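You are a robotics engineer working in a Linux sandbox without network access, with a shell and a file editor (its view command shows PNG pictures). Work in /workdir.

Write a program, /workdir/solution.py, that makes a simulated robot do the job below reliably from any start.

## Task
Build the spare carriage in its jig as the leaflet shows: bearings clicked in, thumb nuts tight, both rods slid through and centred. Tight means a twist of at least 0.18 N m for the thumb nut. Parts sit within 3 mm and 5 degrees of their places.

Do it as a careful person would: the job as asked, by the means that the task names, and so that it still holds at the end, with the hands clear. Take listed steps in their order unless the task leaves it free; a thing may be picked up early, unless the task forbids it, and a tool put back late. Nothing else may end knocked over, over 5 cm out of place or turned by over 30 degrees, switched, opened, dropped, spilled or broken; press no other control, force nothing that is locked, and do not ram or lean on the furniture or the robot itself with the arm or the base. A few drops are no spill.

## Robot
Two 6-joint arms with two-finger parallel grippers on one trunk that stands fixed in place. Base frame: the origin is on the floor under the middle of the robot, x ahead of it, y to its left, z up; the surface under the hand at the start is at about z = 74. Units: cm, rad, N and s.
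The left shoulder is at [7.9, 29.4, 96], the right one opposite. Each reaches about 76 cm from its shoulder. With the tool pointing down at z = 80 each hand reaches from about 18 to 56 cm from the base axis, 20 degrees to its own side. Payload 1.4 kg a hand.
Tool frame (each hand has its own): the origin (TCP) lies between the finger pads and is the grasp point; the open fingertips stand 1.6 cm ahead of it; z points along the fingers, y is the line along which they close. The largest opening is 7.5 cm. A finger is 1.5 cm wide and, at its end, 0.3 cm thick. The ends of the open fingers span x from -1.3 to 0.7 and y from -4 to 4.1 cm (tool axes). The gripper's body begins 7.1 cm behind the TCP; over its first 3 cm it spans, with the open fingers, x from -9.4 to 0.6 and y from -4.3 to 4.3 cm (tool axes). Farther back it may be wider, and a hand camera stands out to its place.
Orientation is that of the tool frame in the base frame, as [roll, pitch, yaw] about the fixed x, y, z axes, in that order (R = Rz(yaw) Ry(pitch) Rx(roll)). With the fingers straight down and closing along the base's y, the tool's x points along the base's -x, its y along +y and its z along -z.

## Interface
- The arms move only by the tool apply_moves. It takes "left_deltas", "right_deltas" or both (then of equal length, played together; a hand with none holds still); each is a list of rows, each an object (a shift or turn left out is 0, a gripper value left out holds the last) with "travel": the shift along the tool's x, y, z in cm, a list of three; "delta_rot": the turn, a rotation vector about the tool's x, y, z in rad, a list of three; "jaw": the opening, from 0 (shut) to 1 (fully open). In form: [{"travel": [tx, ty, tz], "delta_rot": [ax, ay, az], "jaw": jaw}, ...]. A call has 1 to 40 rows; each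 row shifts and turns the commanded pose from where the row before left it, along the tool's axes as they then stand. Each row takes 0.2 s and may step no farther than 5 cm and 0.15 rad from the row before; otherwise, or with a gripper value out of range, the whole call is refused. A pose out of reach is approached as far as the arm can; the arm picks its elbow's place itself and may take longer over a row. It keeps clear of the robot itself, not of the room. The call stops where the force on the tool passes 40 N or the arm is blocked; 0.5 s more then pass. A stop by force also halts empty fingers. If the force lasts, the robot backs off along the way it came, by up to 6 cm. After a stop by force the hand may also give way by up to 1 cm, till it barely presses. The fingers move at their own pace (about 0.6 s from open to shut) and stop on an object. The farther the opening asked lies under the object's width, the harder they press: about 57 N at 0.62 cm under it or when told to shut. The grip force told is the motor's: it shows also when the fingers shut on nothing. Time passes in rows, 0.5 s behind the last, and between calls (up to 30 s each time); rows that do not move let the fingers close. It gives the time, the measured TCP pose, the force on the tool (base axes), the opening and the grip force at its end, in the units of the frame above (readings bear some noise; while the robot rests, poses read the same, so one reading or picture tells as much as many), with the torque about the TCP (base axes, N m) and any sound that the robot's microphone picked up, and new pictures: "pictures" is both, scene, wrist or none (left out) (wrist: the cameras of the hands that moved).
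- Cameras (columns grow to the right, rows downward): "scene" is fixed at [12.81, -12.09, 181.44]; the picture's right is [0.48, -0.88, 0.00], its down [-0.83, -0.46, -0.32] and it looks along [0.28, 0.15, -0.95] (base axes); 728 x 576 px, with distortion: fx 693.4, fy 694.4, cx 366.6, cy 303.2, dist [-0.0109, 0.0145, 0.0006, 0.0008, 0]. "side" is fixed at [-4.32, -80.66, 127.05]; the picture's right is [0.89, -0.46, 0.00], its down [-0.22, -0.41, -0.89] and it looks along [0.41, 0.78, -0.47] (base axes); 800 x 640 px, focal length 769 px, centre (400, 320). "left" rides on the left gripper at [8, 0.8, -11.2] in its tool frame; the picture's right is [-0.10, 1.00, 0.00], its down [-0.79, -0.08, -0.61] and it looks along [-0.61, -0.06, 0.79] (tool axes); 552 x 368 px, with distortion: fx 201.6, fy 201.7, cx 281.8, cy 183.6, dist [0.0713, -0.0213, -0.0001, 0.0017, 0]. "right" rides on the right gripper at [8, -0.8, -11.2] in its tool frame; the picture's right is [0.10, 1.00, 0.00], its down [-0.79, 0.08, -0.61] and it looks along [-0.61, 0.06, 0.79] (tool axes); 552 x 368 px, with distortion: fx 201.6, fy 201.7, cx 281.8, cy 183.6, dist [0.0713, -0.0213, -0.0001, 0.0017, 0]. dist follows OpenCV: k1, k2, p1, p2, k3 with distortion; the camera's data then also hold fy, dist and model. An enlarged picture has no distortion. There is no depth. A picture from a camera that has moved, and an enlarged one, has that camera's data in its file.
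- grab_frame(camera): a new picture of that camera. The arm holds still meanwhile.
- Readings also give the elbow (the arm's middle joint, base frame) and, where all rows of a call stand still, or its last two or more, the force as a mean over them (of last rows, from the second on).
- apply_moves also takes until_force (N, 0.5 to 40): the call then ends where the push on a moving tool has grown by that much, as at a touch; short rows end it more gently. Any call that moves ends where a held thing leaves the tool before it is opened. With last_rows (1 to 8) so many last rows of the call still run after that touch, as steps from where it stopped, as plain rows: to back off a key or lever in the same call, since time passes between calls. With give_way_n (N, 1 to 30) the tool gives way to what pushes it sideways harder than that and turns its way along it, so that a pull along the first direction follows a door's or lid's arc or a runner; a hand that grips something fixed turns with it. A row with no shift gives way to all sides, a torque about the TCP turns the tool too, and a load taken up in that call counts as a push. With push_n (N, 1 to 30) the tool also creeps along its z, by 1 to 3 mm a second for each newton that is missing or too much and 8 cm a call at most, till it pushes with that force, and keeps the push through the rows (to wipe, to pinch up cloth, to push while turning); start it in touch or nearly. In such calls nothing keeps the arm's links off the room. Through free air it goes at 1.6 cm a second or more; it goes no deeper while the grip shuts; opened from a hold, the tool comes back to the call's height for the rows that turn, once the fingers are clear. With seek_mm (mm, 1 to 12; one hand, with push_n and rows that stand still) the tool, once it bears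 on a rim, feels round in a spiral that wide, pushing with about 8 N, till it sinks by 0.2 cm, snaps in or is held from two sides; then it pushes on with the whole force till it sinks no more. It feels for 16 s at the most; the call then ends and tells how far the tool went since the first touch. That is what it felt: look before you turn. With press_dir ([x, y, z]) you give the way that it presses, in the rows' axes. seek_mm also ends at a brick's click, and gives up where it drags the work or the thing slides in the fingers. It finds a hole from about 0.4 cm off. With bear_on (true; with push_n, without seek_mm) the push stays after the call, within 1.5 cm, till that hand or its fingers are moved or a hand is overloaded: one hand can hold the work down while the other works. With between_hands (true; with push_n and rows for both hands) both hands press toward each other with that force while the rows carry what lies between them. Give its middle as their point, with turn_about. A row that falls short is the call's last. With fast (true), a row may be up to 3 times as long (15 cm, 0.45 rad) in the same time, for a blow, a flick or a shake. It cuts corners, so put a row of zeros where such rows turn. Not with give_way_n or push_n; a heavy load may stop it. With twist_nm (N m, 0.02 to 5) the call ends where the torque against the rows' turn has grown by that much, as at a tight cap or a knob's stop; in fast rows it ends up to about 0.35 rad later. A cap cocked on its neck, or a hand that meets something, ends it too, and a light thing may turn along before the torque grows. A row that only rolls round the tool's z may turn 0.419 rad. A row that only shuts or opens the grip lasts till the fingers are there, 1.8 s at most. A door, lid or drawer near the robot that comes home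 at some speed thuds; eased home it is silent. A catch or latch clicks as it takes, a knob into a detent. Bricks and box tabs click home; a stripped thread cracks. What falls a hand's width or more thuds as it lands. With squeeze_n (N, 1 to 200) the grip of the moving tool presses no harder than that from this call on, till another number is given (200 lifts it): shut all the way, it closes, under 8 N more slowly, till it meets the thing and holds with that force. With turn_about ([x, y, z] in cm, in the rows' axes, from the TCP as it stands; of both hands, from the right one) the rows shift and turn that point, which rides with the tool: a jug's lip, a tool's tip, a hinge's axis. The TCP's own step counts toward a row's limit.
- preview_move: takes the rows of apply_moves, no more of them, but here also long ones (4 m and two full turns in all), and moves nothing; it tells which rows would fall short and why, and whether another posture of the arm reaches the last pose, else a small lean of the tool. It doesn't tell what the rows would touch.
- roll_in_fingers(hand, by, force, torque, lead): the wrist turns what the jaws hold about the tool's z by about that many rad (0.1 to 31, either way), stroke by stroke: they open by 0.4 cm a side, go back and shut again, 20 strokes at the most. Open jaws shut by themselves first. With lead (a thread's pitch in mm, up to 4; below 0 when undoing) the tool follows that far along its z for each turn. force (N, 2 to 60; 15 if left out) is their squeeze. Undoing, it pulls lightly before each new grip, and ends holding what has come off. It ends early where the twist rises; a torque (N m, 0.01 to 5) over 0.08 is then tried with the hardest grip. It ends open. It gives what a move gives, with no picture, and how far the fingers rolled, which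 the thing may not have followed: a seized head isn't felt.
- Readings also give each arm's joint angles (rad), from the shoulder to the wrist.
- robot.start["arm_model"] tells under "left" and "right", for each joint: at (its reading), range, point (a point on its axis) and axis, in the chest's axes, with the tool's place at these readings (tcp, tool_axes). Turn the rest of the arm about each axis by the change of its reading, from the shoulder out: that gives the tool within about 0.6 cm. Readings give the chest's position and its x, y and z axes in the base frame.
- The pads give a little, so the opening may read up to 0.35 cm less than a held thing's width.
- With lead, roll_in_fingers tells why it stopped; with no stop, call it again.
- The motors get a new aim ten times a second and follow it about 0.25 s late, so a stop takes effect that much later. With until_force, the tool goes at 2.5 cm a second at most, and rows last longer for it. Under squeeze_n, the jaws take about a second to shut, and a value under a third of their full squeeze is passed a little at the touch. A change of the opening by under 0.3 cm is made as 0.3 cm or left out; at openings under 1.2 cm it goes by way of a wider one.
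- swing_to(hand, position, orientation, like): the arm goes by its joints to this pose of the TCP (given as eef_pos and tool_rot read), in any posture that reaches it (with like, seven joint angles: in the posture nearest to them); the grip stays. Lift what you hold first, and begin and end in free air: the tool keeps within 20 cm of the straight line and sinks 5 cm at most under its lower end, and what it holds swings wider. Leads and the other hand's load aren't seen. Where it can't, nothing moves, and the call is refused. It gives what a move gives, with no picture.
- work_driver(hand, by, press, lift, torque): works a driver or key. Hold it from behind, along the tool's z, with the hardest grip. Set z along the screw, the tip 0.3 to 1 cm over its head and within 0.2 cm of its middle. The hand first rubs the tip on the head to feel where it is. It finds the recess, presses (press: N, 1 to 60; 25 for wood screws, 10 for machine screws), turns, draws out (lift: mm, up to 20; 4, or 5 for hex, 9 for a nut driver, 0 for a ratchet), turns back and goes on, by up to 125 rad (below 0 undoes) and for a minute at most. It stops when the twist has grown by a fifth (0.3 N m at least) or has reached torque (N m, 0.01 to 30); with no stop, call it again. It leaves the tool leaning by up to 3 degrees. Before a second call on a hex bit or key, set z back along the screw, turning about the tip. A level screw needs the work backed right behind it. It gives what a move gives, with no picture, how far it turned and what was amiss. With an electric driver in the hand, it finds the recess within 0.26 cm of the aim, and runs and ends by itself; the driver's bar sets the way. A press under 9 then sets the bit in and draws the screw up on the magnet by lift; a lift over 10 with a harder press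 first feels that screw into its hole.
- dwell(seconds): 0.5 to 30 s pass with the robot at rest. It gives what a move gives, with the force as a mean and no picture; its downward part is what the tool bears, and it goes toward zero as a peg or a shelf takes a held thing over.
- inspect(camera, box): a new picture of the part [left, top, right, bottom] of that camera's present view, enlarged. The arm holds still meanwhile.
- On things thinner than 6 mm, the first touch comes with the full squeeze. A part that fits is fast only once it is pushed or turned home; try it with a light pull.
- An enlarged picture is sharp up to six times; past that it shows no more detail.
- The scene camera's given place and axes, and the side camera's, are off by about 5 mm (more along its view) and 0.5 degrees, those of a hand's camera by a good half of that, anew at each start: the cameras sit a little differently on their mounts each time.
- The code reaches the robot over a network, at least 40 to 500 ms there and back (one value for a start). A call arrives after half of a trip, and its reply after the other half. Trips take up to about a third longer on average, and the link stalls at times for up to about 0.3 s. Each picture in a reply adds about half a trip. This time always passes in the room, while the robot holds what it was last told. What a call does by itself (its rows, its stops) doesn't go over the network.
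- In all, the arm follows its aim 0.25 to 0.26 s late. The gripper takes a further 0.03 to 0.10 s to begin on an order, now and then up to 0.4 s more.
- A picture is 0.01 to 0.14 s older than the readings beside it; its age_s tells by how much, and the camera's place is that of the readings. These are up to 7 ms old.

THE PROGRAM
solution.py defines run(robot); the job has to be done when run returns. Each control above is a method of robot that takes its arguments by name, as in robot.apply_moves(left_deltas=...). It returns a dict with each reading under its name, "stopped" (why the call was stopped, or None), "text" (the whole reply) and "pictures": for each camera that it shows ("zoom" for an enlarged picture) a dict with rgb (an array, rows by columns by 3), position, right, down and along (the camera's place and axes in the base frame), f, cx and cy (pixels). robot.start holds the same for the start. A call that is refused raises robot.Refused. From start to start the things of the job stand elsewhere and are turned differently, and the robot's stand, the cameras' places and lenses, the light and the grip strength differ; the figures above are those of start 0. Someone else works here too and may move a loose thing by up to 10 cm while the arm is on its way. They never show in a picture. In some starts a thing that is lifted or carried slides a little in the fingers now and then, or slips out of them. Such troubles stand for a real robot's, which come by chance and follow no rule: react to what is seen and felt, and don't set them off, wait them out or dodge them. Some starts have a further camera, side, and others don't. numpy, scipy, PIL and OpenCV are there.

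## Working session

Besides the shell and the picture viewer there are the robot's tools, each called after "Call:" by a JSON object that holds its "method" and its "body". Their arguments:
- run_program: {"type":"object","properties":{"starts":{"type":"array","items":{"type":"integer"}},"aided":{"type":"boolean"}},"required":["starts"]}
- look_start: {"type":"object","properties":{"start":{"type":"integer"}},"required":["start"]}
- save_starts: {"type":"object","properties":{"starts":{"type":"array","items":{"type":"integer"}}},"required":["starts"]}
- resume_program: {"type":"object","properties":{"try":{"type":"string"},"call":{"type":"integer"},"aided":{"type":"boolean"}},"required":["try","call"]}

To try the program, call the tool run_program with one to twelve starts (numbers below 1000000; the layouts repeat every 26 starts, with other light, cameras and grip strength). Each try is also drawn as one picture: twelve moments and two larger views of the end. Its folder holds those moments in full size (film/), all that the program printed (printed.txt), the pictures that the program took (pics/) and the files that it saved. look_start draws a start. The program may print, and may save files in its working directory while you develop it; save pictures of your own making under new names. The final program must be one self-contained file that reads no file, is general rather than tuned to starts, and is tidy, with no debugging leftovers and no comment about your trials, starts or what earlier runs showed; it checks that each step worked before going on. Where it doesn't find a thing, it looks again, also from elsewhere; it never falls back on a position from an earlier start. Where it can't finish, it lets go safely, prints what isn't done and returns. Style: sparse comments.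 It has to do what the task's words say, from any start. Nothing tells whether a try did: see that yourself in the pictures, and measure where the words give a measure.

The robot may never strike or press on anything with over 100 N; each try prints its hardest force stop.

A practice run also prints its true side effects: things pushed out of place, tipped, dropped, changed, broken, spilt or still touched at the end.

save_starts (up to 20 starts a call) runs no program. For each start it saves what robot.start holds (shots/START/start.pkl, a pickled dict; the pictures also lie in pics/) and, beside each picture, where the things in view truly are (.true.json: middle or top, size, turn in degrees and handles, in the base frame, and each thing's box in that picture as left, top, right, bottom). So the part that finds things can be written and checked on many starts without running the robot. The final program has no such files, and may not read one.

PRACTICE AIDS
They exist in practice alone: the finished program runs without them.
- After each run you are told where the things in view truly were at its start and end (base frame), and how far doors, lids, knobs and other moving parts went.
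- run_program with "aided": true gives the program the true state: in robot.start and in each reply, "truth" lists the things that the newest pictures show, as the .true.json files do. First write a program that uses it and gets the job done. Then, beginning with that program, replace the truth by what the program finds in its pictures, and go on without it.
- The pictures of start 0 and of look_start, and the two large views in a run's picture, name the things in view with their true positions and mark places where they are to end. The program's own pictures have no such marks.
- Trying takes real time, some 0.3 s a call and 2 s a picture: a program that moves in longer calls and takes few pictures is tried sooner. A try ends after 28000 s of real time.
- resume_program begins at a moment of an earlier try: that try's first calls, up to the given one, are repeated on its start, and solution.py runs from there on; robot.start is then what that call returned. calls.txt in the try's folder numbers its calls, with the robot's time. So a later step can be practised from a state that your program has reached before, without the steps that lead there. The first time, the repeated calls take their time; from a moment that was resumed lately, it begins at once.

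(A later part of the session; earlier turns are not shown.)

View /tmp/m0.png

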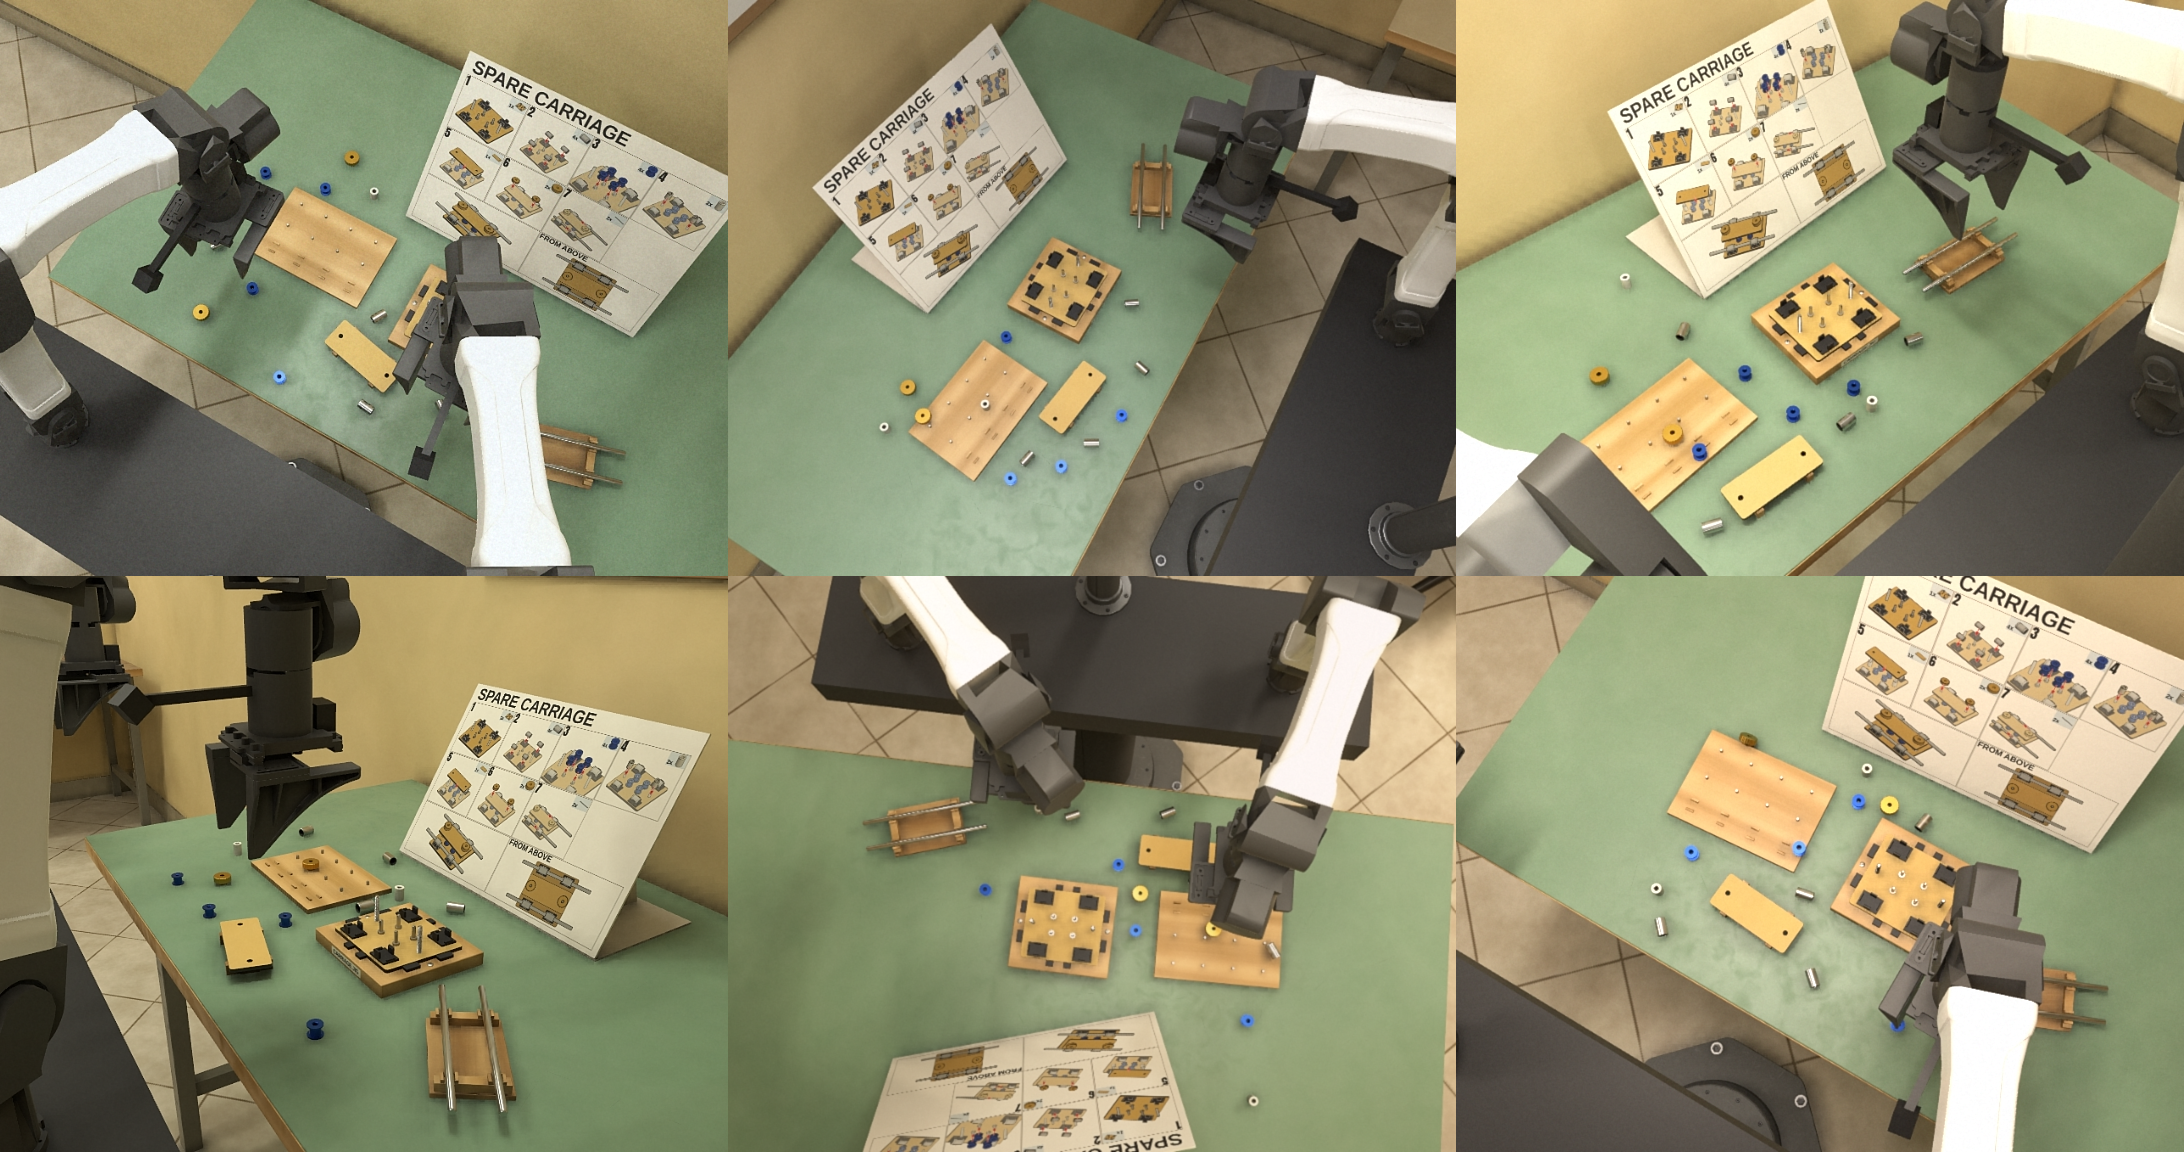

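```bash
cd /workdir; cat > /tmp/t.py <<'E'
import json,glob,collections
for i in range(26):
    T={}
    for f in glob.glob(f'shots/{i}/pics/*.true.json'):
        for t in json.load(open(f))['things']:
            T[(t['name'],tuple(t['centre']))]=t
    print('--',i, dict(collections.Counter(k[0] for k in T)))
    print('   ','; '.join(f"{k[0].split()[-1][:4]} {t['centre'][0]:.0f},{t['centre'][1]:.0f},{t['centre'][2]}"+(f" y{t['yaw']:.0f}" if k[0] not in('belt idler','spacer','thumb nut') else '')+(f" T{t['tilt']}" if t['tilt'] else '') for k,t in sorted(T.items())))
E
python3 /tmp/t.py | cut -c1-520 | sed 's/belt idler/I/;s/linear bearing/B/'
```

```text
-- 0 {'I': 4, 'spacer': 2, 'guide rod': 2, 'cover plate': 1, 'B': 4, 'thumb nut': 2, 'parts board': 1}
    idle 27,10,74.7; idle 38,22,74.7; idle 57,31,74.7; idle 59,20,74.7; plat 37,0,75.6 y-102; rod 36,-33,76.0 y-74; rod 40,-32,76.0 y-74; bear 30,-4,74.7 y-97; bear 35,-14,74.7 y53; bear 42,31,74.7 y147; bear 44,1,74.7 y151; boar 50,15,74.7 y-90; spac 58,-12,75.0; spac 62,12,75.0; nut 30,26,74.6; nut 67,19,74.6
-- 1 {'I': 4, 'spacer': 2, 'guide rod': 2, 'cover plate': 1, 'B': 4, 'thumb nut': 2, 'carriage base': 1}
    idle 38,1,74.7; idle 43,13,74.7; idle 49,18,74.7; idle 62,-2,74.7; base 58,-15,77.8 y-90; plat 47,2,75.6 y-98; rod 52,-43,76.0 y-65; rod 56,-42,76.0 y-65; bear 39,-8,74.7 y-14; bear 40,7,74.7 y30; bear 46,-18,74.7 y33; bear 48,14,74.7 y-102; spac 59,10,75.8; spac 71,22,75.0; nut 67,17,75.4; nut 72,14,74.6
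-- 2 {'I': 4, 'spacer': 2, 'guide rod': 2, 'cover plate': 1, 'B': 4, 'thumb nut': 2, 'carriage base': 1}
    idle 37,-10,74.7; idle 39,-1,74.7; idle 42,11,75.5; idle 48,-0,74.7; base 48,-15,77.8 y-90; plat 33,6,75.6 y-92; rod 42,-39,76.0 y-94; rod 46,-39,76.0 y-94; bear 33,16,74.7 y68; bear 34,-6,74.7 y-89; bear 38,-22,74.7 y73; bear 60,2,74.7 y-55; spac 33,-10,75.0; spac 74,3,75.0; nut 46,13,75.4; nut 61,15,74.6
-- 3 {'I': 4, 'spacer': 2, 'guide rod': 2, 'cover plate': 1, 'B': 4, 'thumb nut': 2, 'plate rest': 1}
    idle 36,29,74.7; idle 36,-15,74.7; idle 36,17,74.7; idle 44,9,74.7; plat 36,4,75.6 y-105; rod 46,-25,76.0 y-124; rod 49,-28,76.0 y-124; bear 56,7,74.7 y1; bear 62,38,74.7 y16; bear 66,0,74.7 y131; bear 68,20,74.7 y-95; rest 36,4,74.7 y-105; spac 48,36,75.0; spac 62,8,75.0; nut 42,26,74.6; nut 55,22,75.4
-- 4 {'I': 4, 'spacer': 2, 'guide rod': 2, 'cover plate': 1, 'B': 4, 'thumb nut': 2, 'plate rest': 1}
    idle 37,8,74.7; idle 44,-14,74.7; idle 47,12,74.7; idle 59,31,74.7; plat 34,17,75.6 y-90; rod 32,-26,76.0 y-72; rod 36,-24,76.0 y-72; bear 27,15,74.7 y-62; bear 30,-1,74.7 y-64; bear 38,21,74.7 y109 T90; bear 48,34,75.5 y36 T60; rest 34,17,74.7 y-90; spac 29,-7,75.0; spac 71,33,75.0; nut 41,12,74.6; nut 46,24,75.4
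-- 5 {'I': 4, 'spacer': 2, 'guide rod': 2, 'cover plate': 1, 'B': 4, 'thumb nut': 2, 'rod rest': 1}
    idle 37,-18,74.7; idle 43,19,74.7; idle 51,6,75.5; idle 61,2,74.7; plat 40,6,75.6 y-95; rod 47,-32,76.0 y-69; rod 51,-30,76.0 y-69; bear 32,17,74.7 y44; bear 36,-5,74.7 y-132; bear 46,2,74.7 y100; bear 63,-7,74.7 y170; rest 49,-31,75.0 y-69; spac 36,20,75.0; spac 66,3,75.0; nut 61,20,75.2 T54; nut 63,-2,74.6
-- 6 {'I': 4, 'spacer': 2, 'guide rod': 2, 'cover plate': 1, 'B': 4, 'thumb nut': 2, 'plate rest': 1}
    idle 34,31,74.7; idle 43,19,74.7; idle 49,12,74.7; idle 72,18,74.7; plat 36,20,75.6 y-87; rod 49,-22,76.0 y-94; rod 54,-22,76.0 y-94; bear 35,-4,74.7 y-139; bear 37,5,74.7 y-72; bear 43,26,74.7 y111; bear 66,16,74.7 y-175; rest 36,20,74.7 y-87; spac 35,9,75.0; spac 65,30,75.0; nut 40,38,74.6; nut 63,10,74.6
-- 7 {'I': 4, 'spacer': 2, 'guide rod': 2, 'cover plate': 1, 'B': 4, 'thumb nut': 2, 'plate rest': 1}
    idle 33,20,74.7; idle 42,37,74.7; idle 49,17,75.5; idle 61,11,74.7; plat 41,14,75.6 y-102; rod 45,-27,76.0 y-61; rod 49,-24,76.0 y-61; bear 34,25,74.7 y-133; bear 39,4,74.7 y-78; bear 43,-2,74.7 y78; bear 51,12,74.7 y-7; rest 41,14,74.7 y-102; spac 43,24,75.0; spac 54,40,75.0; nut 56,18,75.5 T8; nut 71,33,74.6
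-- 8 {'I': 4, 'spacer': 2, 'guide rod': 2, 'cover plate': 1, 'B': 4, 'thumb nut': 2, 'rod rest': 1}
    idle 34,32,74.7; idle 39,31,74.7; idle 41,11,74.7; idle 61,10,74.7; plat 32,16,75.6 y-88; rod 31,-11,76.0 y-103; rod 35,-12,76.0 y-103; bear 24,13,74.7 y85; bear 31,6,74.7 y151; bear 60,41,74.7 y-116; bear 63,21,74.7 y36; rest 33,-12,75.0 y-103; spac 51,41,75.0; spac 64,31,75.0; nut 36,5,74.6; nut 47,-13,74.6
-- 9 {'I': 4, 'spacer': 2, 'guide rod': 2, 'cover plate': 1, 'B': 4, 'thumb nut': 2, 'plate rest': 1}
    idle 38,-1,74.7; idle 42,-5,74.7; idle 44,27,74.7; idle 46,-4,74.7; plat 44,16,75.6 y-77; rod 43,-19,76.0 y-85; rod 47,-18,76.0 y-85; bear 52,42,74.7 y167; bear 55,27,75.5 y123; bear 56,11,75.2 y-95 T24; bear 76,38,74.7 y137; rest 44,16,74.7 y-77; spac 37,12,75.0; spac 40,4,75.0; nut 68,11,74.6; nut 71,29,74.6
-- 10 {'I': 4, 'spacer': 2, 'guide rod': 2, 'cover plate': 1, 'B': 4, 'thumb nut': 2, 'rod rest': 1}
    idle 45,-6,74.7; idle 49,21,74.7; idle 50,37,74.7; idle 79,32,74.7; plat 42,23,75.6 y-96; rod 47,-23,76.0 y-83; rod 51,-22,76.0 y-83; bear 41,-4,74.7 y150; bear 49,28,74.7 y52; bear 56,23,75.8 y-26 T7; bear 72,27,74.7 y-49; rest 49,-22,75.0 y-83; spac 42,6,75.0; spac 70,14,75.0; nut 45,11,74.6; nut 46,36,74.6
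-- 11 {'I': 4, 'spacer': 2, 'guide rod': 2, 'cover plate': 1, 'B': 4, 'thumb nut': 2, 'rod rest': 1}
    idle 43,-2,74.7; idle 52,6,74.7; idle 60,11,75.5; idle 79,22,74.7; plat 41,14,75.6 y-86; rod 41,-29,76.0 y-77; rod 46,-28,76.0 y-77; bear 45,-14,74.7 y-141; bear 54,37,74.7 y161; bear 55,15,75.5 y-56; bear 70,10,74.7 y45; rest 44,-28,75.0 y-77; spac 45,3,75.0; spac 70,4,75.0; nut 46,31,74.6; nut 48,22,74.6
-- 12 {'I': 4, 'spacer': 2, 'guide rod': 2, 'cover plate': 1, 'B': 4, 'thumb nut': 2, 'carriage base': 1}
    idle 32,13,74.7; idle 54,14,75.5; idle 66,-6,74.7; idle 72,12,74.7; base 53,-5,77.8 y-90; plat 38,11,75.6 y-92; rod 46,-30,76.0 y-98; rod 50,-31,76.0 y-98; bear 38,1,74.7 y89; bear 42,-6,74.7 y-126; bear 48,6,74.7 y88; bear 67,37,74.7 y30; spac 49,10,75.8; spac 64,20,75.0; nut 36,-8,74.6; nut 43,24,74.6
-- 13 {'I': 4, 'spacer': 2, 'guide rod': 2, 'cover plate': 1, 'B': 4, 'thumb nut': 2, 'rod rest': 1}
    idle 34,41,74.7; idle 39,-12,74.7; idle 54,29,75.5; idle 59,4,74.7; plat 34,17,75.6 y-90; rod 37,-28,76.0 y-75; rod 42,-27,76.0 y-75; bear 26,15,74.7 y102; bear 33,30,74.7 y-13; bear 37,31,74.7 y-94; bear 47,11,74.7 y147; rest 39,-28,75.0 y-75; spac 52,11,75.0; spac 63,23,75.0; nut 41,12,74.6; nut 57,9,74.6
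-- 14 {'I': 4, 'spacer': 2, 'guide rod': 2, 'cover plate': 1, 'B': 4, 'thumb nut': 2, 'plate rest': 1}
    idle 51,3,74.7; idle 51,10,74.7; idle 56,12,75.5; idle 64,2,74.7; plat 44,7,75.6 y-90; rod 45,-37,76.0 y-62; rod 49,-35,76.0 y-62; bear 40,18,74.7 y-93; bear 42,-9,74.7 y134; bear 46,17,74.7 y-20; bear 71,26,74.7 y134; rest 44,7,74.7 y-90; spac 54,33,75.0; spac 67,24,75.8; nut 66,6,75.4; nut 79,15,74.6
-- 15 {'I': 4, 'spacer': 2, 'guide rod': 2, 'cover plate': 1, 'B': 4, 'thumb nut': 2, 'rod rest': 1}
    idle 38,-9,74.7; idle 38,26,74.7; idle 57,39,74.7; idle 60,8,74.7; plat 30,12,75.6 y-82; rod 35,-23,76.0 y-124; rod 38,-26,76.0 y-124; bear 29,28,74.7 y141; bear 30,37,74.7 y-63; bear 55,11,74.7 y77; bear 61,-2,74.7 y-117; rest 37,-24,75.0 y-124; spac 40,31,75.0; spac 62,34,75.0; nut 39,7,74.6; nut 40,19,74.6
-- 16 {'I': 4, 'spacer': 2, 'guide rod': 2, 'cover plate': 1, 'B': 4, 'thumb nut': 2, 'rod rest': 1}
    idle 28,16,74.7; idle 36,1,74.7; idle 62,2,74.7; idle 64,30,74.7; plat 34,18,75.6 y-97; rod 32,-14,76.0 y-103; rod 36,-15,76.0 y-103; bear 49,-16,74.7 y40; bear 50,12,74.7 y180; bear 54,39,74.8 y142 T61; bear 61,19,74.7 y-164; rest 34,-14,75.0 y-103; spac 32,6,75.0; spac 68,37,75.0; nut 44,14,75.2 T58; nut 49,26,75.4
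-- 17 {'I': 4, 'spacer': 2, 'guide rod': 2, 'cover plate': 1, 'B': 4, 'thumb nut': 2, 'rod rest': 1}
    idle 36,6,74.7; idle 55,34,75.5; idle 55,17,75.5; idle 60,4,74.7; plat 35,16,75.6 y-92; rod 29,-16,76.0 y-76; rod 33,-15,76.0 y-76; bear 30,5,74.7 y-113; bear 34,-2,74.7 y-106; bear 35,27,74.7 y172; bear 61,20,74.7 y129; rest 31,-15,75.0 y-76; spac 30,32,75.0; spac 40,10,75.0; nut 50,15,75.4; nut 60,12,74.6
-- 18 {'I': 4, 'spacer': 2, 'guide rod': 2, 'cover plate': 1, 'B': 4, 'thumb nut': 2, 'carriage base': 1}
    idle 37,-9,74.7; idle 58,4,74.7; idle 64,22,74.8 T90; idle 68,25,74.7; base 53,-10,77.8 y-90; plat 42,9,75.6 y-89; rod 47,-34,76.0 y-92; rod 51,-34,76.0 y-92; bear 33,17,74.7 y147; bear 45,22,74.7 y107; bear 49,2,74.7 y-100; bear 59,19,75.5 y-126; spac 32,-11,75.0; spac 53,1,75.0; nut 34,22,74.6; nut 39,-2,74.6
-- 19 {'I': 4, 'spacer': 2, 'guide rod': 2, 'cover plate': 1, 'B': 4, 'thumb nut': 2, 'plate rest': 1}
    idle 27,38,74.7; idle 37,18,74.7; idle 55,44,74.7; idle 69,29,74.7; plat 30,23,75.6 y-83; rod 37,-12,76.0 y-124; rod 40,-14,76.0 y-124; bear 33,0,74.7 y12; bear 33,6,74.7 y148; bear 57,26,75.5 y155; bear 58,49,74.7 y98; rest 30,23,74.7 y-83; spac 37,27,75.0; spac 44,32,75.8; nut 38,41,74.6; nut 52,16,74.6
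-- 20 {'I': 4, 'spacer': 2, 'guide rod': 2, 'cover plate': 1, 'B': 4, 'thumb nut': 2, 'rod rest': 1}
    idle 43,13,74.7; idle 45,6,74.7; idle 54,5,75.5; idle 58,-1,74.7; plat 37,-4,75.6 y-94; rod 40,-36,76.0 y-91; rod 44,-36,76.0 y-91; bear 40,6,74.7 y-40; bear 41,-22,74.7 y-34; bear 44,-16,74.7 y32; bear 58,21,75.5 y65; rest 42,-36,75.0 y-91; spac 42,26,75.0; spac 67,-5,75.0; nut 31,2,74.6; nut 66,-14,74.6
-- 21 {'I': 4, 'spacer': 2, 'guide rod': 2, 'cover plate': 1, 'B': 4, 'thumb nut': 2, 'plate rest': 1}
    idle 27,-4,74.7; idle 32,19,74.7; idle 57,29,75.5; idle 67,27,74.7; plat 36,9,75.6 y-105; rod 40,-28,76.0 y-77; rod 44,-27,76.0 y-77; bear 30,27,74.7 y-52; bear 34,-0,74.7 y31; bear 52,27,75.5 y-68; bear 62,36,74.7 y-165; rest 36,9,74.7 y-105; spac 36,20,75.0; spac 61,5,75.0; nut 53,6,74.6; nut 62,24,74.6
-- 22 {'I': 4, 'spacer': 2, 'guide rod': 2, 'cover plate': 1, 'B': 4, 'thumb nut': 2, 'plate rest': 1}
    idle 34,7,74.7; idle 40,32,74.7; idle 45,41,74.7; idle 51,35,75.5; plat 38,20,75.6 y-90; rod 37,-19,76.0 y-94; rod 42,-20,76.0 y-94; bear 44,14,74.7 y73; bear 47,31,74.7 y-166; bear 70,31,74.7 y-127; bear 71,23,74.7 y-76; rest 38,20,74.7 y-90; spac 55,45,75.0; spac 55,23,75.8; nut 34,34,74.6; nut 77,22,74.6
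-- 23 {'I': 4, 'spacer': 2, 'guide rod': 2, 'cover plate': 1, 'B': 4, 'thumb nut': 2, 'plate rest': 1}
    idle 36,0,74.7; idle 55,12,74.7; idle 55,19,75.5; idle 67,31,74.7; plat 39,22,75.6 y-104; rod 42,-22,76.0 y-68; rod 46,-20,76.0 y-68; bear 38,-8,74.7 y164; bear 45,12,74.7 y109; bear 51,29,75.5 y-69; bear 58,35,75.5 y-84; rest 39,22,74.7 y-104; spac 61,27,75.8; spac 63,8,75.0; nut 42,2,74.6; nut 67,18,74.6
-- 24 {'I': 4, 'spacer': 2, 'guide rod': 2, 'cover plate': 1, 'B': 4, 'thumb nut': 2, 'plate rest': 1}
    idle 34,-5,74.7; idle 52,31,74.7; idle 57,30,74.7; idle 63,16,74.7; plat 34,9,75.6 y-87; rod 38,-38,76.0 y-104; rod 42,-39,76.0 y-104; bear 27,1,74.7 y-67; bear 38,30,74.7 y115; bear 54,14,75.5 y162; bear 66,22,74.7 y-93; rest 34,9,74.7 y-87; spac 32,29,75.0; spac 38,-16,75.0; nut 35,20,74.6; nut 40,21,74.6
-- 25 {'I': 4, 'spacer': 2, 'guide rod': 2, 'cover plate': 1, 'B': 4, 'thumb nut': 2, 'plate rest': 1}
    idle 42,-13,74.7; idle 57,37,74.8 T90; idle 60,25,75.5; idle 72,41,74.7; plat 38,23,75.6 y-89; rod 48,-27,76.0 y-126; rod 52,-30,76.0 y-126; bear 32,18,74.7 y137; bear 34,12,74.7 y-31; bear 42,-2,74.7 y159; bear 65,21,74.7 y-153; rest 38,23,74.7 y-89; spac 36,-4,75.0; spac 43,32,75.0; nut 40,11,74.6; nut 57,13,74.6
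```

View /tmp/m6.png

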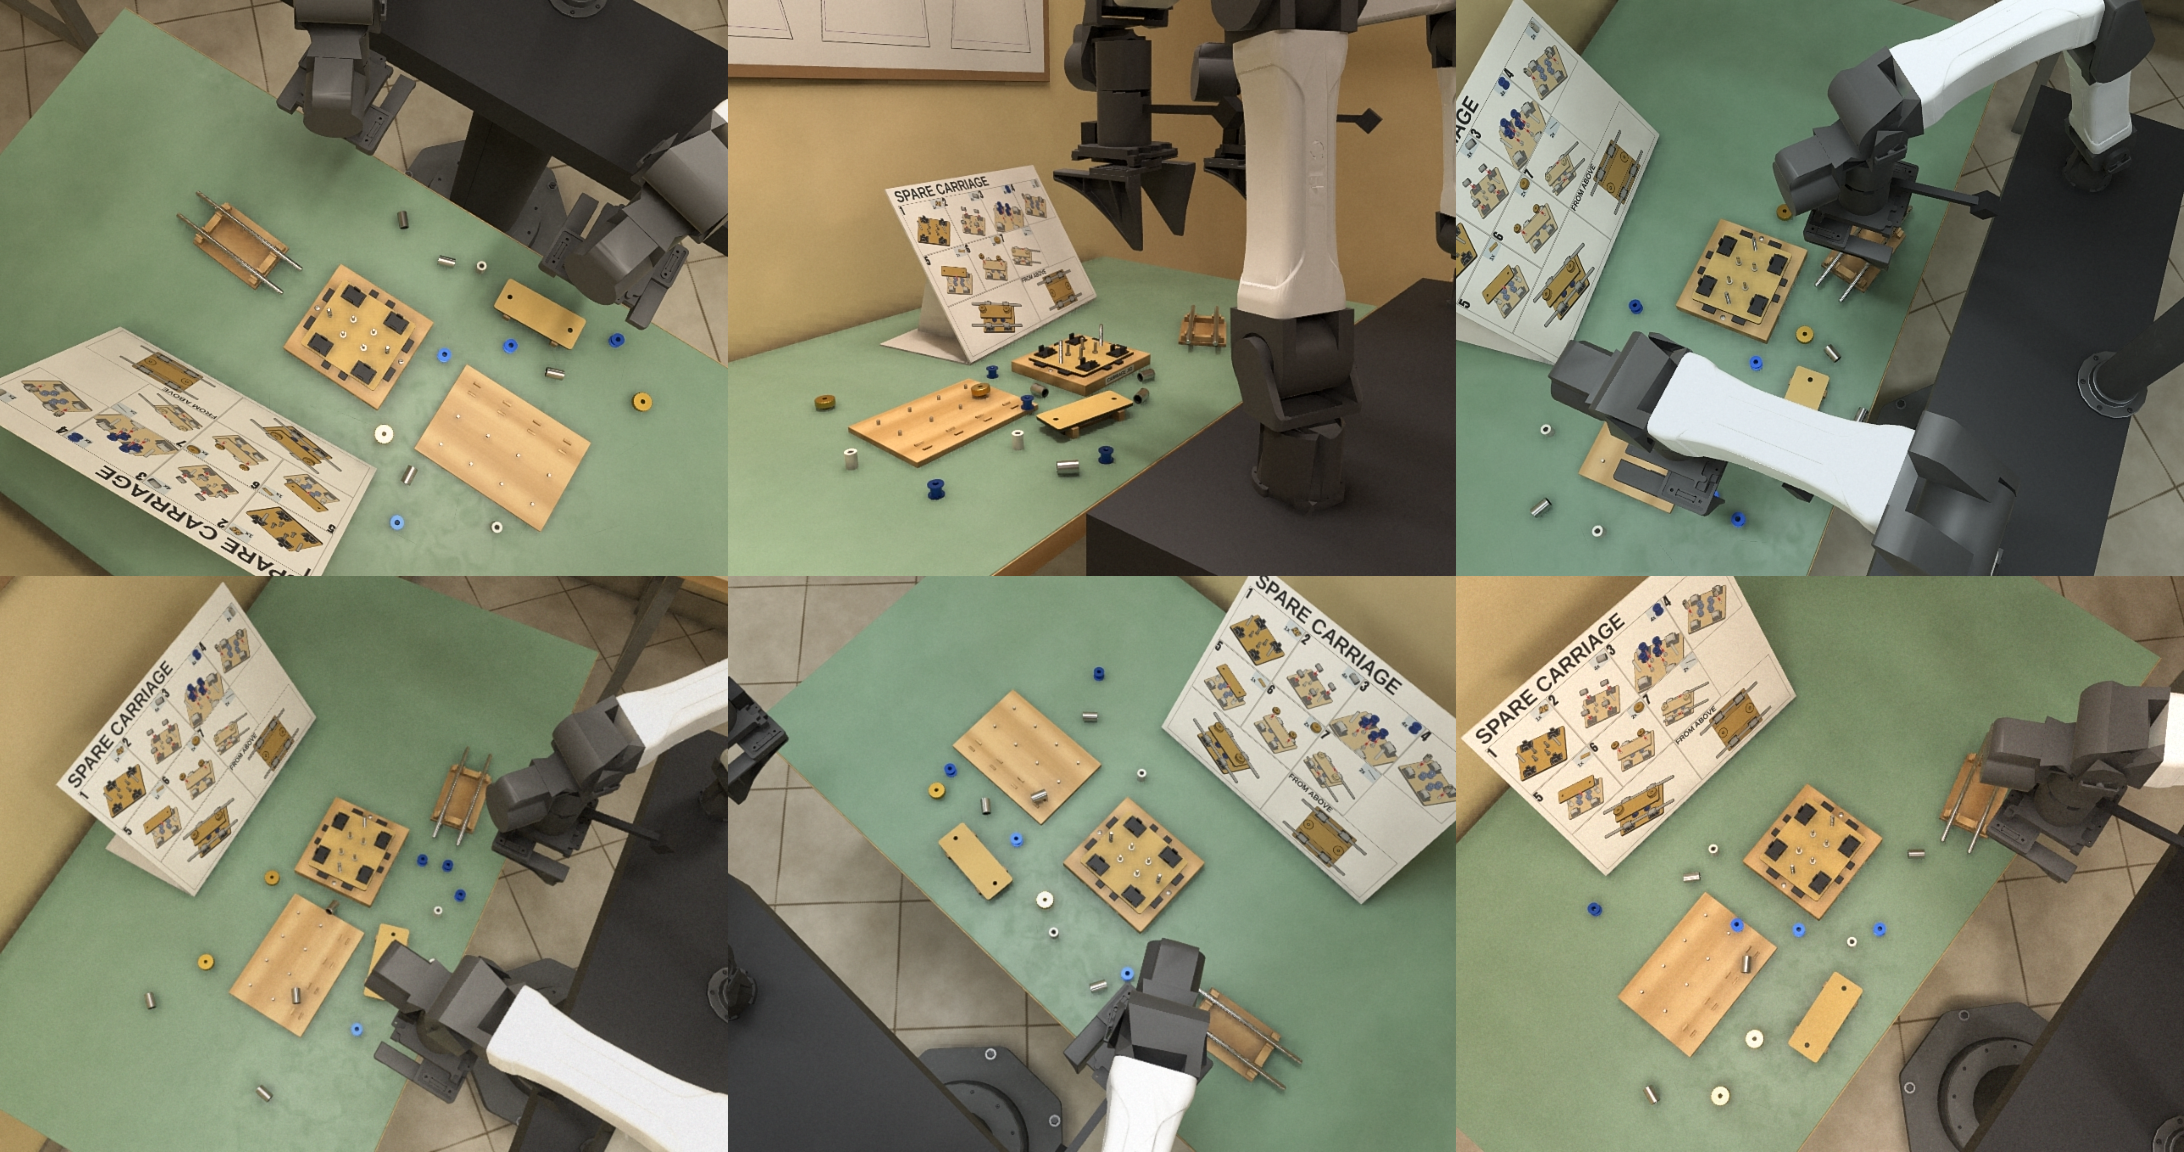

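```bash
cd /workdir; cat > solution.py <<'E'
import numpy as np
from PIL import Image
def run(robot):
    def z(cam,box,name):
        r=robot.inspect(camera=cam,box=box)
        p=r['pictures']['zoom']
        print(name,{k:v for k,v in p.items() if k!='rgb'},p['rgb'].shape, r['text'][:300])
        Image.fromarray(p['rgb']).save(name+'.png')
    print(robot.start.get('truth'))
    print([m for m in dir(robot) if not m.startswith('_')])
    z('scene',[160,0,440,300],'leaf')
    z('scene',[160,90,300,210],'leafa')
    z('scene',[270,0,410,130],'leafb')
    z('scene',[220,180,360,300],'leafc')
    z('scene',[300,110,440,230],'leafd')
    z('scene',[290,255,450,390],'jig')
    z('scene',[440,200,580,310],'rods')
    z('scene',[260,420,380,530],'plate')
    r=robot.grab_frame(camera='side')
    print(r.keys())
E
```

```text
(no output)
```

Call:
{"method": "run_program", "body": {"starts": [2], "aided": true}}

```text
start 2: the program ran to its end; ended at 3 s after 9 calls; force stops 0; side effects: none; picture: runs/003_start2/film.png
truly, at the start (base frame, cm): belt idler middle [48.4, -0.5, 74.7], turned 151.0 degrees; belt idler middle [42.0, 11.4, 75.5], turned -88.0 degrees; belt idler middle [36.9, -10.3, 74.7], turned -161.0 degrees; belt idler middle [39.1, -1.4, 74.7], turned -166.0 degrees; spacer middle [73.5, 3.1, 75.0], turned 63.0 degrees; spacer middle [33.3, -10.3, 75.0], turned -7.0 degrees; guide rod middle [41.8, -39.0, 76.0], turned -94.0 degrees; guide rod middle [46.1, -39.3, 76.0], turned -94.0 degrees; cover plate middle [33.3, 6.5, 75.6], turned -92.0 degrees; linear bearing middle [33.6, -6.0, 74.7], turned -89.0 degrees; linear bearing middle [33.3, 15.8, 74.7], turned 68.0 degrees; linear bearing middle [60.1, 1.8, 74.7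], turned -55.0 degrees; linear bearing middle [37.5, -22.4, 74.7], turned 73.0 degrees; thumb nut middle [61.0, 15.0, 74.6], turned 5.0 degrees; thumb nut middle [46.3, 12.6, 75.4], turned 126.0 degrees; carriage base middle [48.2, -15.0, 77.8], turned -90.0 degrees
truly, at the end (base frame, cm): belt idler middle [48.4, -0.5, 74.7], turned 151.0 degrees; belt idler middle [42.0, 11.4, 75.5], turned -88.0 degrees; belt idler middle [36.9, -10.3, 74.7], turned -161.0 degrees; belt idler middle [39.1, -1.4, 74.7], turned -166.0 degrees; spacer middle [73.5, 3.1, 75.0], turned 63.0 degrees; spacer middle [33.3, -10.3, 75.0], turned -7.0 degrees; guide rod middle [41.8, -39.0, 76.0], turned -94.0 degrees; guide rod middle [46.1, -39.3, 76.0], turned -94.0 degrees; cover plate middle [33.3, 6.5, 75.6], turned -92.0 degrees; linear bearing middle [33.6, -6.0, 74.7], turned -89.0 degrees; linear bearing middle [33.3, 15.8, 74.7], turned 68.0 degrees; linear bearing middle [60.1, 1.8, 74.7], turned -55.0 degrees; linear bearing middle [37.5, -22.4, 74.7], turned 73.0 degrees; thumb nut middle [61.0, 15.0, 74.6], turned 5.0 degrees; thumb nut middle [46.3, 12.6, 75.4], turned 126.0 degrees; carriage base middle [48.2, -15.0, 77.8], turned -90.0 degrees
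8, 79.9]}]
['Refused', 'start']
leaf {'position': array([ -4.91,  32.35, 162.69]), 'right': array([-0.6556, -0.7551,  0.    ]), 'down': array([-0.5764,  0.5004, -0.646 ]), 'along': array([ 0.4878, -0.4235, -0.7633]), 'f': 1483.1, 'cx': 492.0, 'cy': 580.8, 'age_s': 0.03} (575, 728, 3) 1.91 times; it has an f, cx and cy of its own
leafa {'position': array([ -4.91,  32.35, 162.69]), 'right': array([-0.6556, -0.7551,  0.    ]), 'down': array([-0.5764,  0.5004, -0.646 ]), 'along': array([ 0.4878, -0.4235, -0.7633]), 'f': 3705.0, 'cx': 1018.1, 'cy': 1019.6, 'age_s': 0.051} (575, 728, 3) 4.78 times; it has an f, cx and cy of its own
leafb {'position': array([ -4.91,  32.35, 162.69]), 'right': array([-0.6556, -0.7551,  0.    ]), 'down': array([-0.5764,  0.5004, -0.646 ]), 'along': array([ 0.4878, -0.4235, -0.7633]), 'f': 3417.9, 'cx': 482.0, 'cy': 1338.0, 'age_s': 0.032} (575, 728, 3) 4.41 times; it has an f, cx and cy of its own
leafc {'position': array([ -4.91,  32.35, 162.69]), 'right': array([-0.6556, -0.7551,  0.    ]), 'down': array([-0.5764,  0.5004, -0.646 ]), 'along': array([ 0.4878, -0.4235, -0.7633]), 'f': 3715.4, 'cx': 731.6, 'cy': 590.1, 'age_s': 0.024} (575, 728, 3) 4.79 times; it has an f, cx and cy of its own
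leafd {'position': array([ -4.91,  32.35, 162.69]), 'right': array([-0.6556, -0.7551,  0.    ]), 'down': array([-0.5764,  0.5004, -0.646 ]), 'along': array([ 0.4878, -0.4235, -0.7633]), 'f': 3710.2, 'cx': 347.9, 'cy': 924.3, 'age_s': 0.048} (575, 728, 3) 4.79 times; it has an f, cx and cy of its own
jig {'position': array([ -4.91,  32.35, 162.69]), 'right': array([-0.6556, -0.7551,  0.    ]), 'down': array([-0.5764,  0.5004, -0.646 ]), 'along': array([ 0.4878, -0.4235, -0.7633]), 'f': 3306.0, 'cx': 349.5, 'cy': 205.1, 'age_s': 0.029} (575, 728, 3) 4.26 times; it has an f, cx and cy of its own
rods {'position': array([ -4.91,  32.35, 162.69]), 'right': array([-0.6556, -0.7551,  0.    ]), 'down': array([-0.5764,  0.5004, -0.646 ]), 'along': array([ 0.4878, -0.4235, -0.7633]), 'f': 4027.8, 'cx': -381.5, 'cy': 537.5, 'age_s': 0.03} (575, 728, 3) 5.20 times; it has an f, cx and cy of its own
plate {'position': array([ -4.91,  32.35, 162.69]), 'right': array([-0.6556, -0.7551,  0.    ]), 'down': array([-0.5764,  0.5004, -0.646 ]), 'along': array([ 0.4878, -0.4235, -0.7633]), 'f': 4050.9, 'cx': 607.8, 'cy': -609.4, 'age_s': 0.028} (575, 728, 3) 5.23 times; it has an f, cx and cy of its own
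dict_keys(['stopped', 'text', 'taken', 'truth', 'pictures'])
```

```bash
cd /workdir; ls -R runs/003_start2; ls; cat runs/003_start2/calls.txt; head -c 600 runs/003_start2/printed.txt; grep -o "{'name': 'carriage base[^}]*}" runs/003_start2/printed.txt; cat > /tmp/mont.py <<'E'
import sys
from PIL import Image
def mont(files,out,cols=2,size=None):
    ims=[Image.open(f).convert('RGB') if isinstance(f,str) else f for f in files]
    w,h=size or ims[0].size
    W=Image.new('RGB',(w*cols,h*((len(ims)+cols-1)//cols)))
    for j,im in enumerate(ims): W.paste(im.resize((w,h),Image.LANCZOS) if im.size!=(w,h) else im,((j%cols)*w,(j//cols)*h))
    W.save(out)
if __name__=='__main__':
    mont(sys.argv[3:],sys.argv[1],int(sys.argv[2]))
E
mkdir -p tools; cp /tmp/mont.py tools/; d=$(dirname $(find . -name leafa.png)); python3 tools/mont.py /tmp/a.png 2 $d/leaf{a,b,c,d}.png; python3 tools/mont.py /tmp/b.png 2 $d/{jig,rods,plate,leaf}.png
```

```text
runs/003_start2:
calls.txt
film
film.png
jig.png
leaf.png
leafa.png
leafb.png
leafc.png
leafd.png
pics
plate.png
printed.txt
rods.png
solution.py

runs/003_start2/film:
00_0s.png
01_0s.png
02_0s.png
03_0s.png
04_0s.png
05_0s.png
06_3s.png
07_3s.png
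08_3s.png
09_3s.png
10_3s.png
11_3s.png

runs/003_start2/pics:
000_left.json
000_left.png
000_right.json
000_right.png
000_scene.json
000_scene.png
000_side.json
000_side.png
001_zoom.json
001_zoom.png
002_zoom.json
002_zoom.png
003_zoom.json
003_zoom.png
004_zoom.json
004_zoom.png
005_zoom.json
005_zoom.png
006_zoom.json
006_zoom.png
007_zoom.json
007_zoom.png
008_zoom.json
008_zoom.png
009_side.json
009_side.png
pics
runs
shots
solution.py
start0
1 0.1 s inspect
2 0.5 s inspect
3 0.9 s inspect
4 1.3 s inspect
5 1.7 s inspect
6 2.0 s inspect
7 2.5 s inspect
8 2.9 s inspect
9 3.3 s grab_frame
[{'name': 'belt idler', 'centre': [48.4, -0.5, 74.7], 'size': [1.8, 1.8, 1.4], 'yaw': 151.0, 'tilt': 0, 'foot_top_z': [74.0, 75.4]}, {'name': 'belt idler', 'centre': [42.0, 11.4, 75.5], 'size': [1.8, 1.8, 1.4], 'yaw': -88.0, 'tilt': 0, 'foot_top_z': [74.8, 76.2]}, {'name': 'belt idler', 'centre': [36.9, -10.3, 74.7], 'size': [1.8, 1.8, 1.4], 'yaw': -161.0, 'tilt': 0, 'foot_top_z': [74.0, 75.4]}, {'name': 'belt idler', 'centre': [39.1, -1.4, 74.7], 'size': [1.8, 1.8, 1.4], 'yaw': -166.0, 'tilt': 0, 'foot_top_z': [74.0, 75.4]}, {'name': 'spacer', 'centre': [73.5, 3.1, 75.0], 'size': [1.4, 1.4, 2{'name': 'carriage base', 'centre': [48.2, -15.0, 77.8], 'size': [12.4, 11.2, 4.1], 'yaw': -90.0, 'tilt': 0, 'foot_top_z': [75.8, 79.9]}
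```

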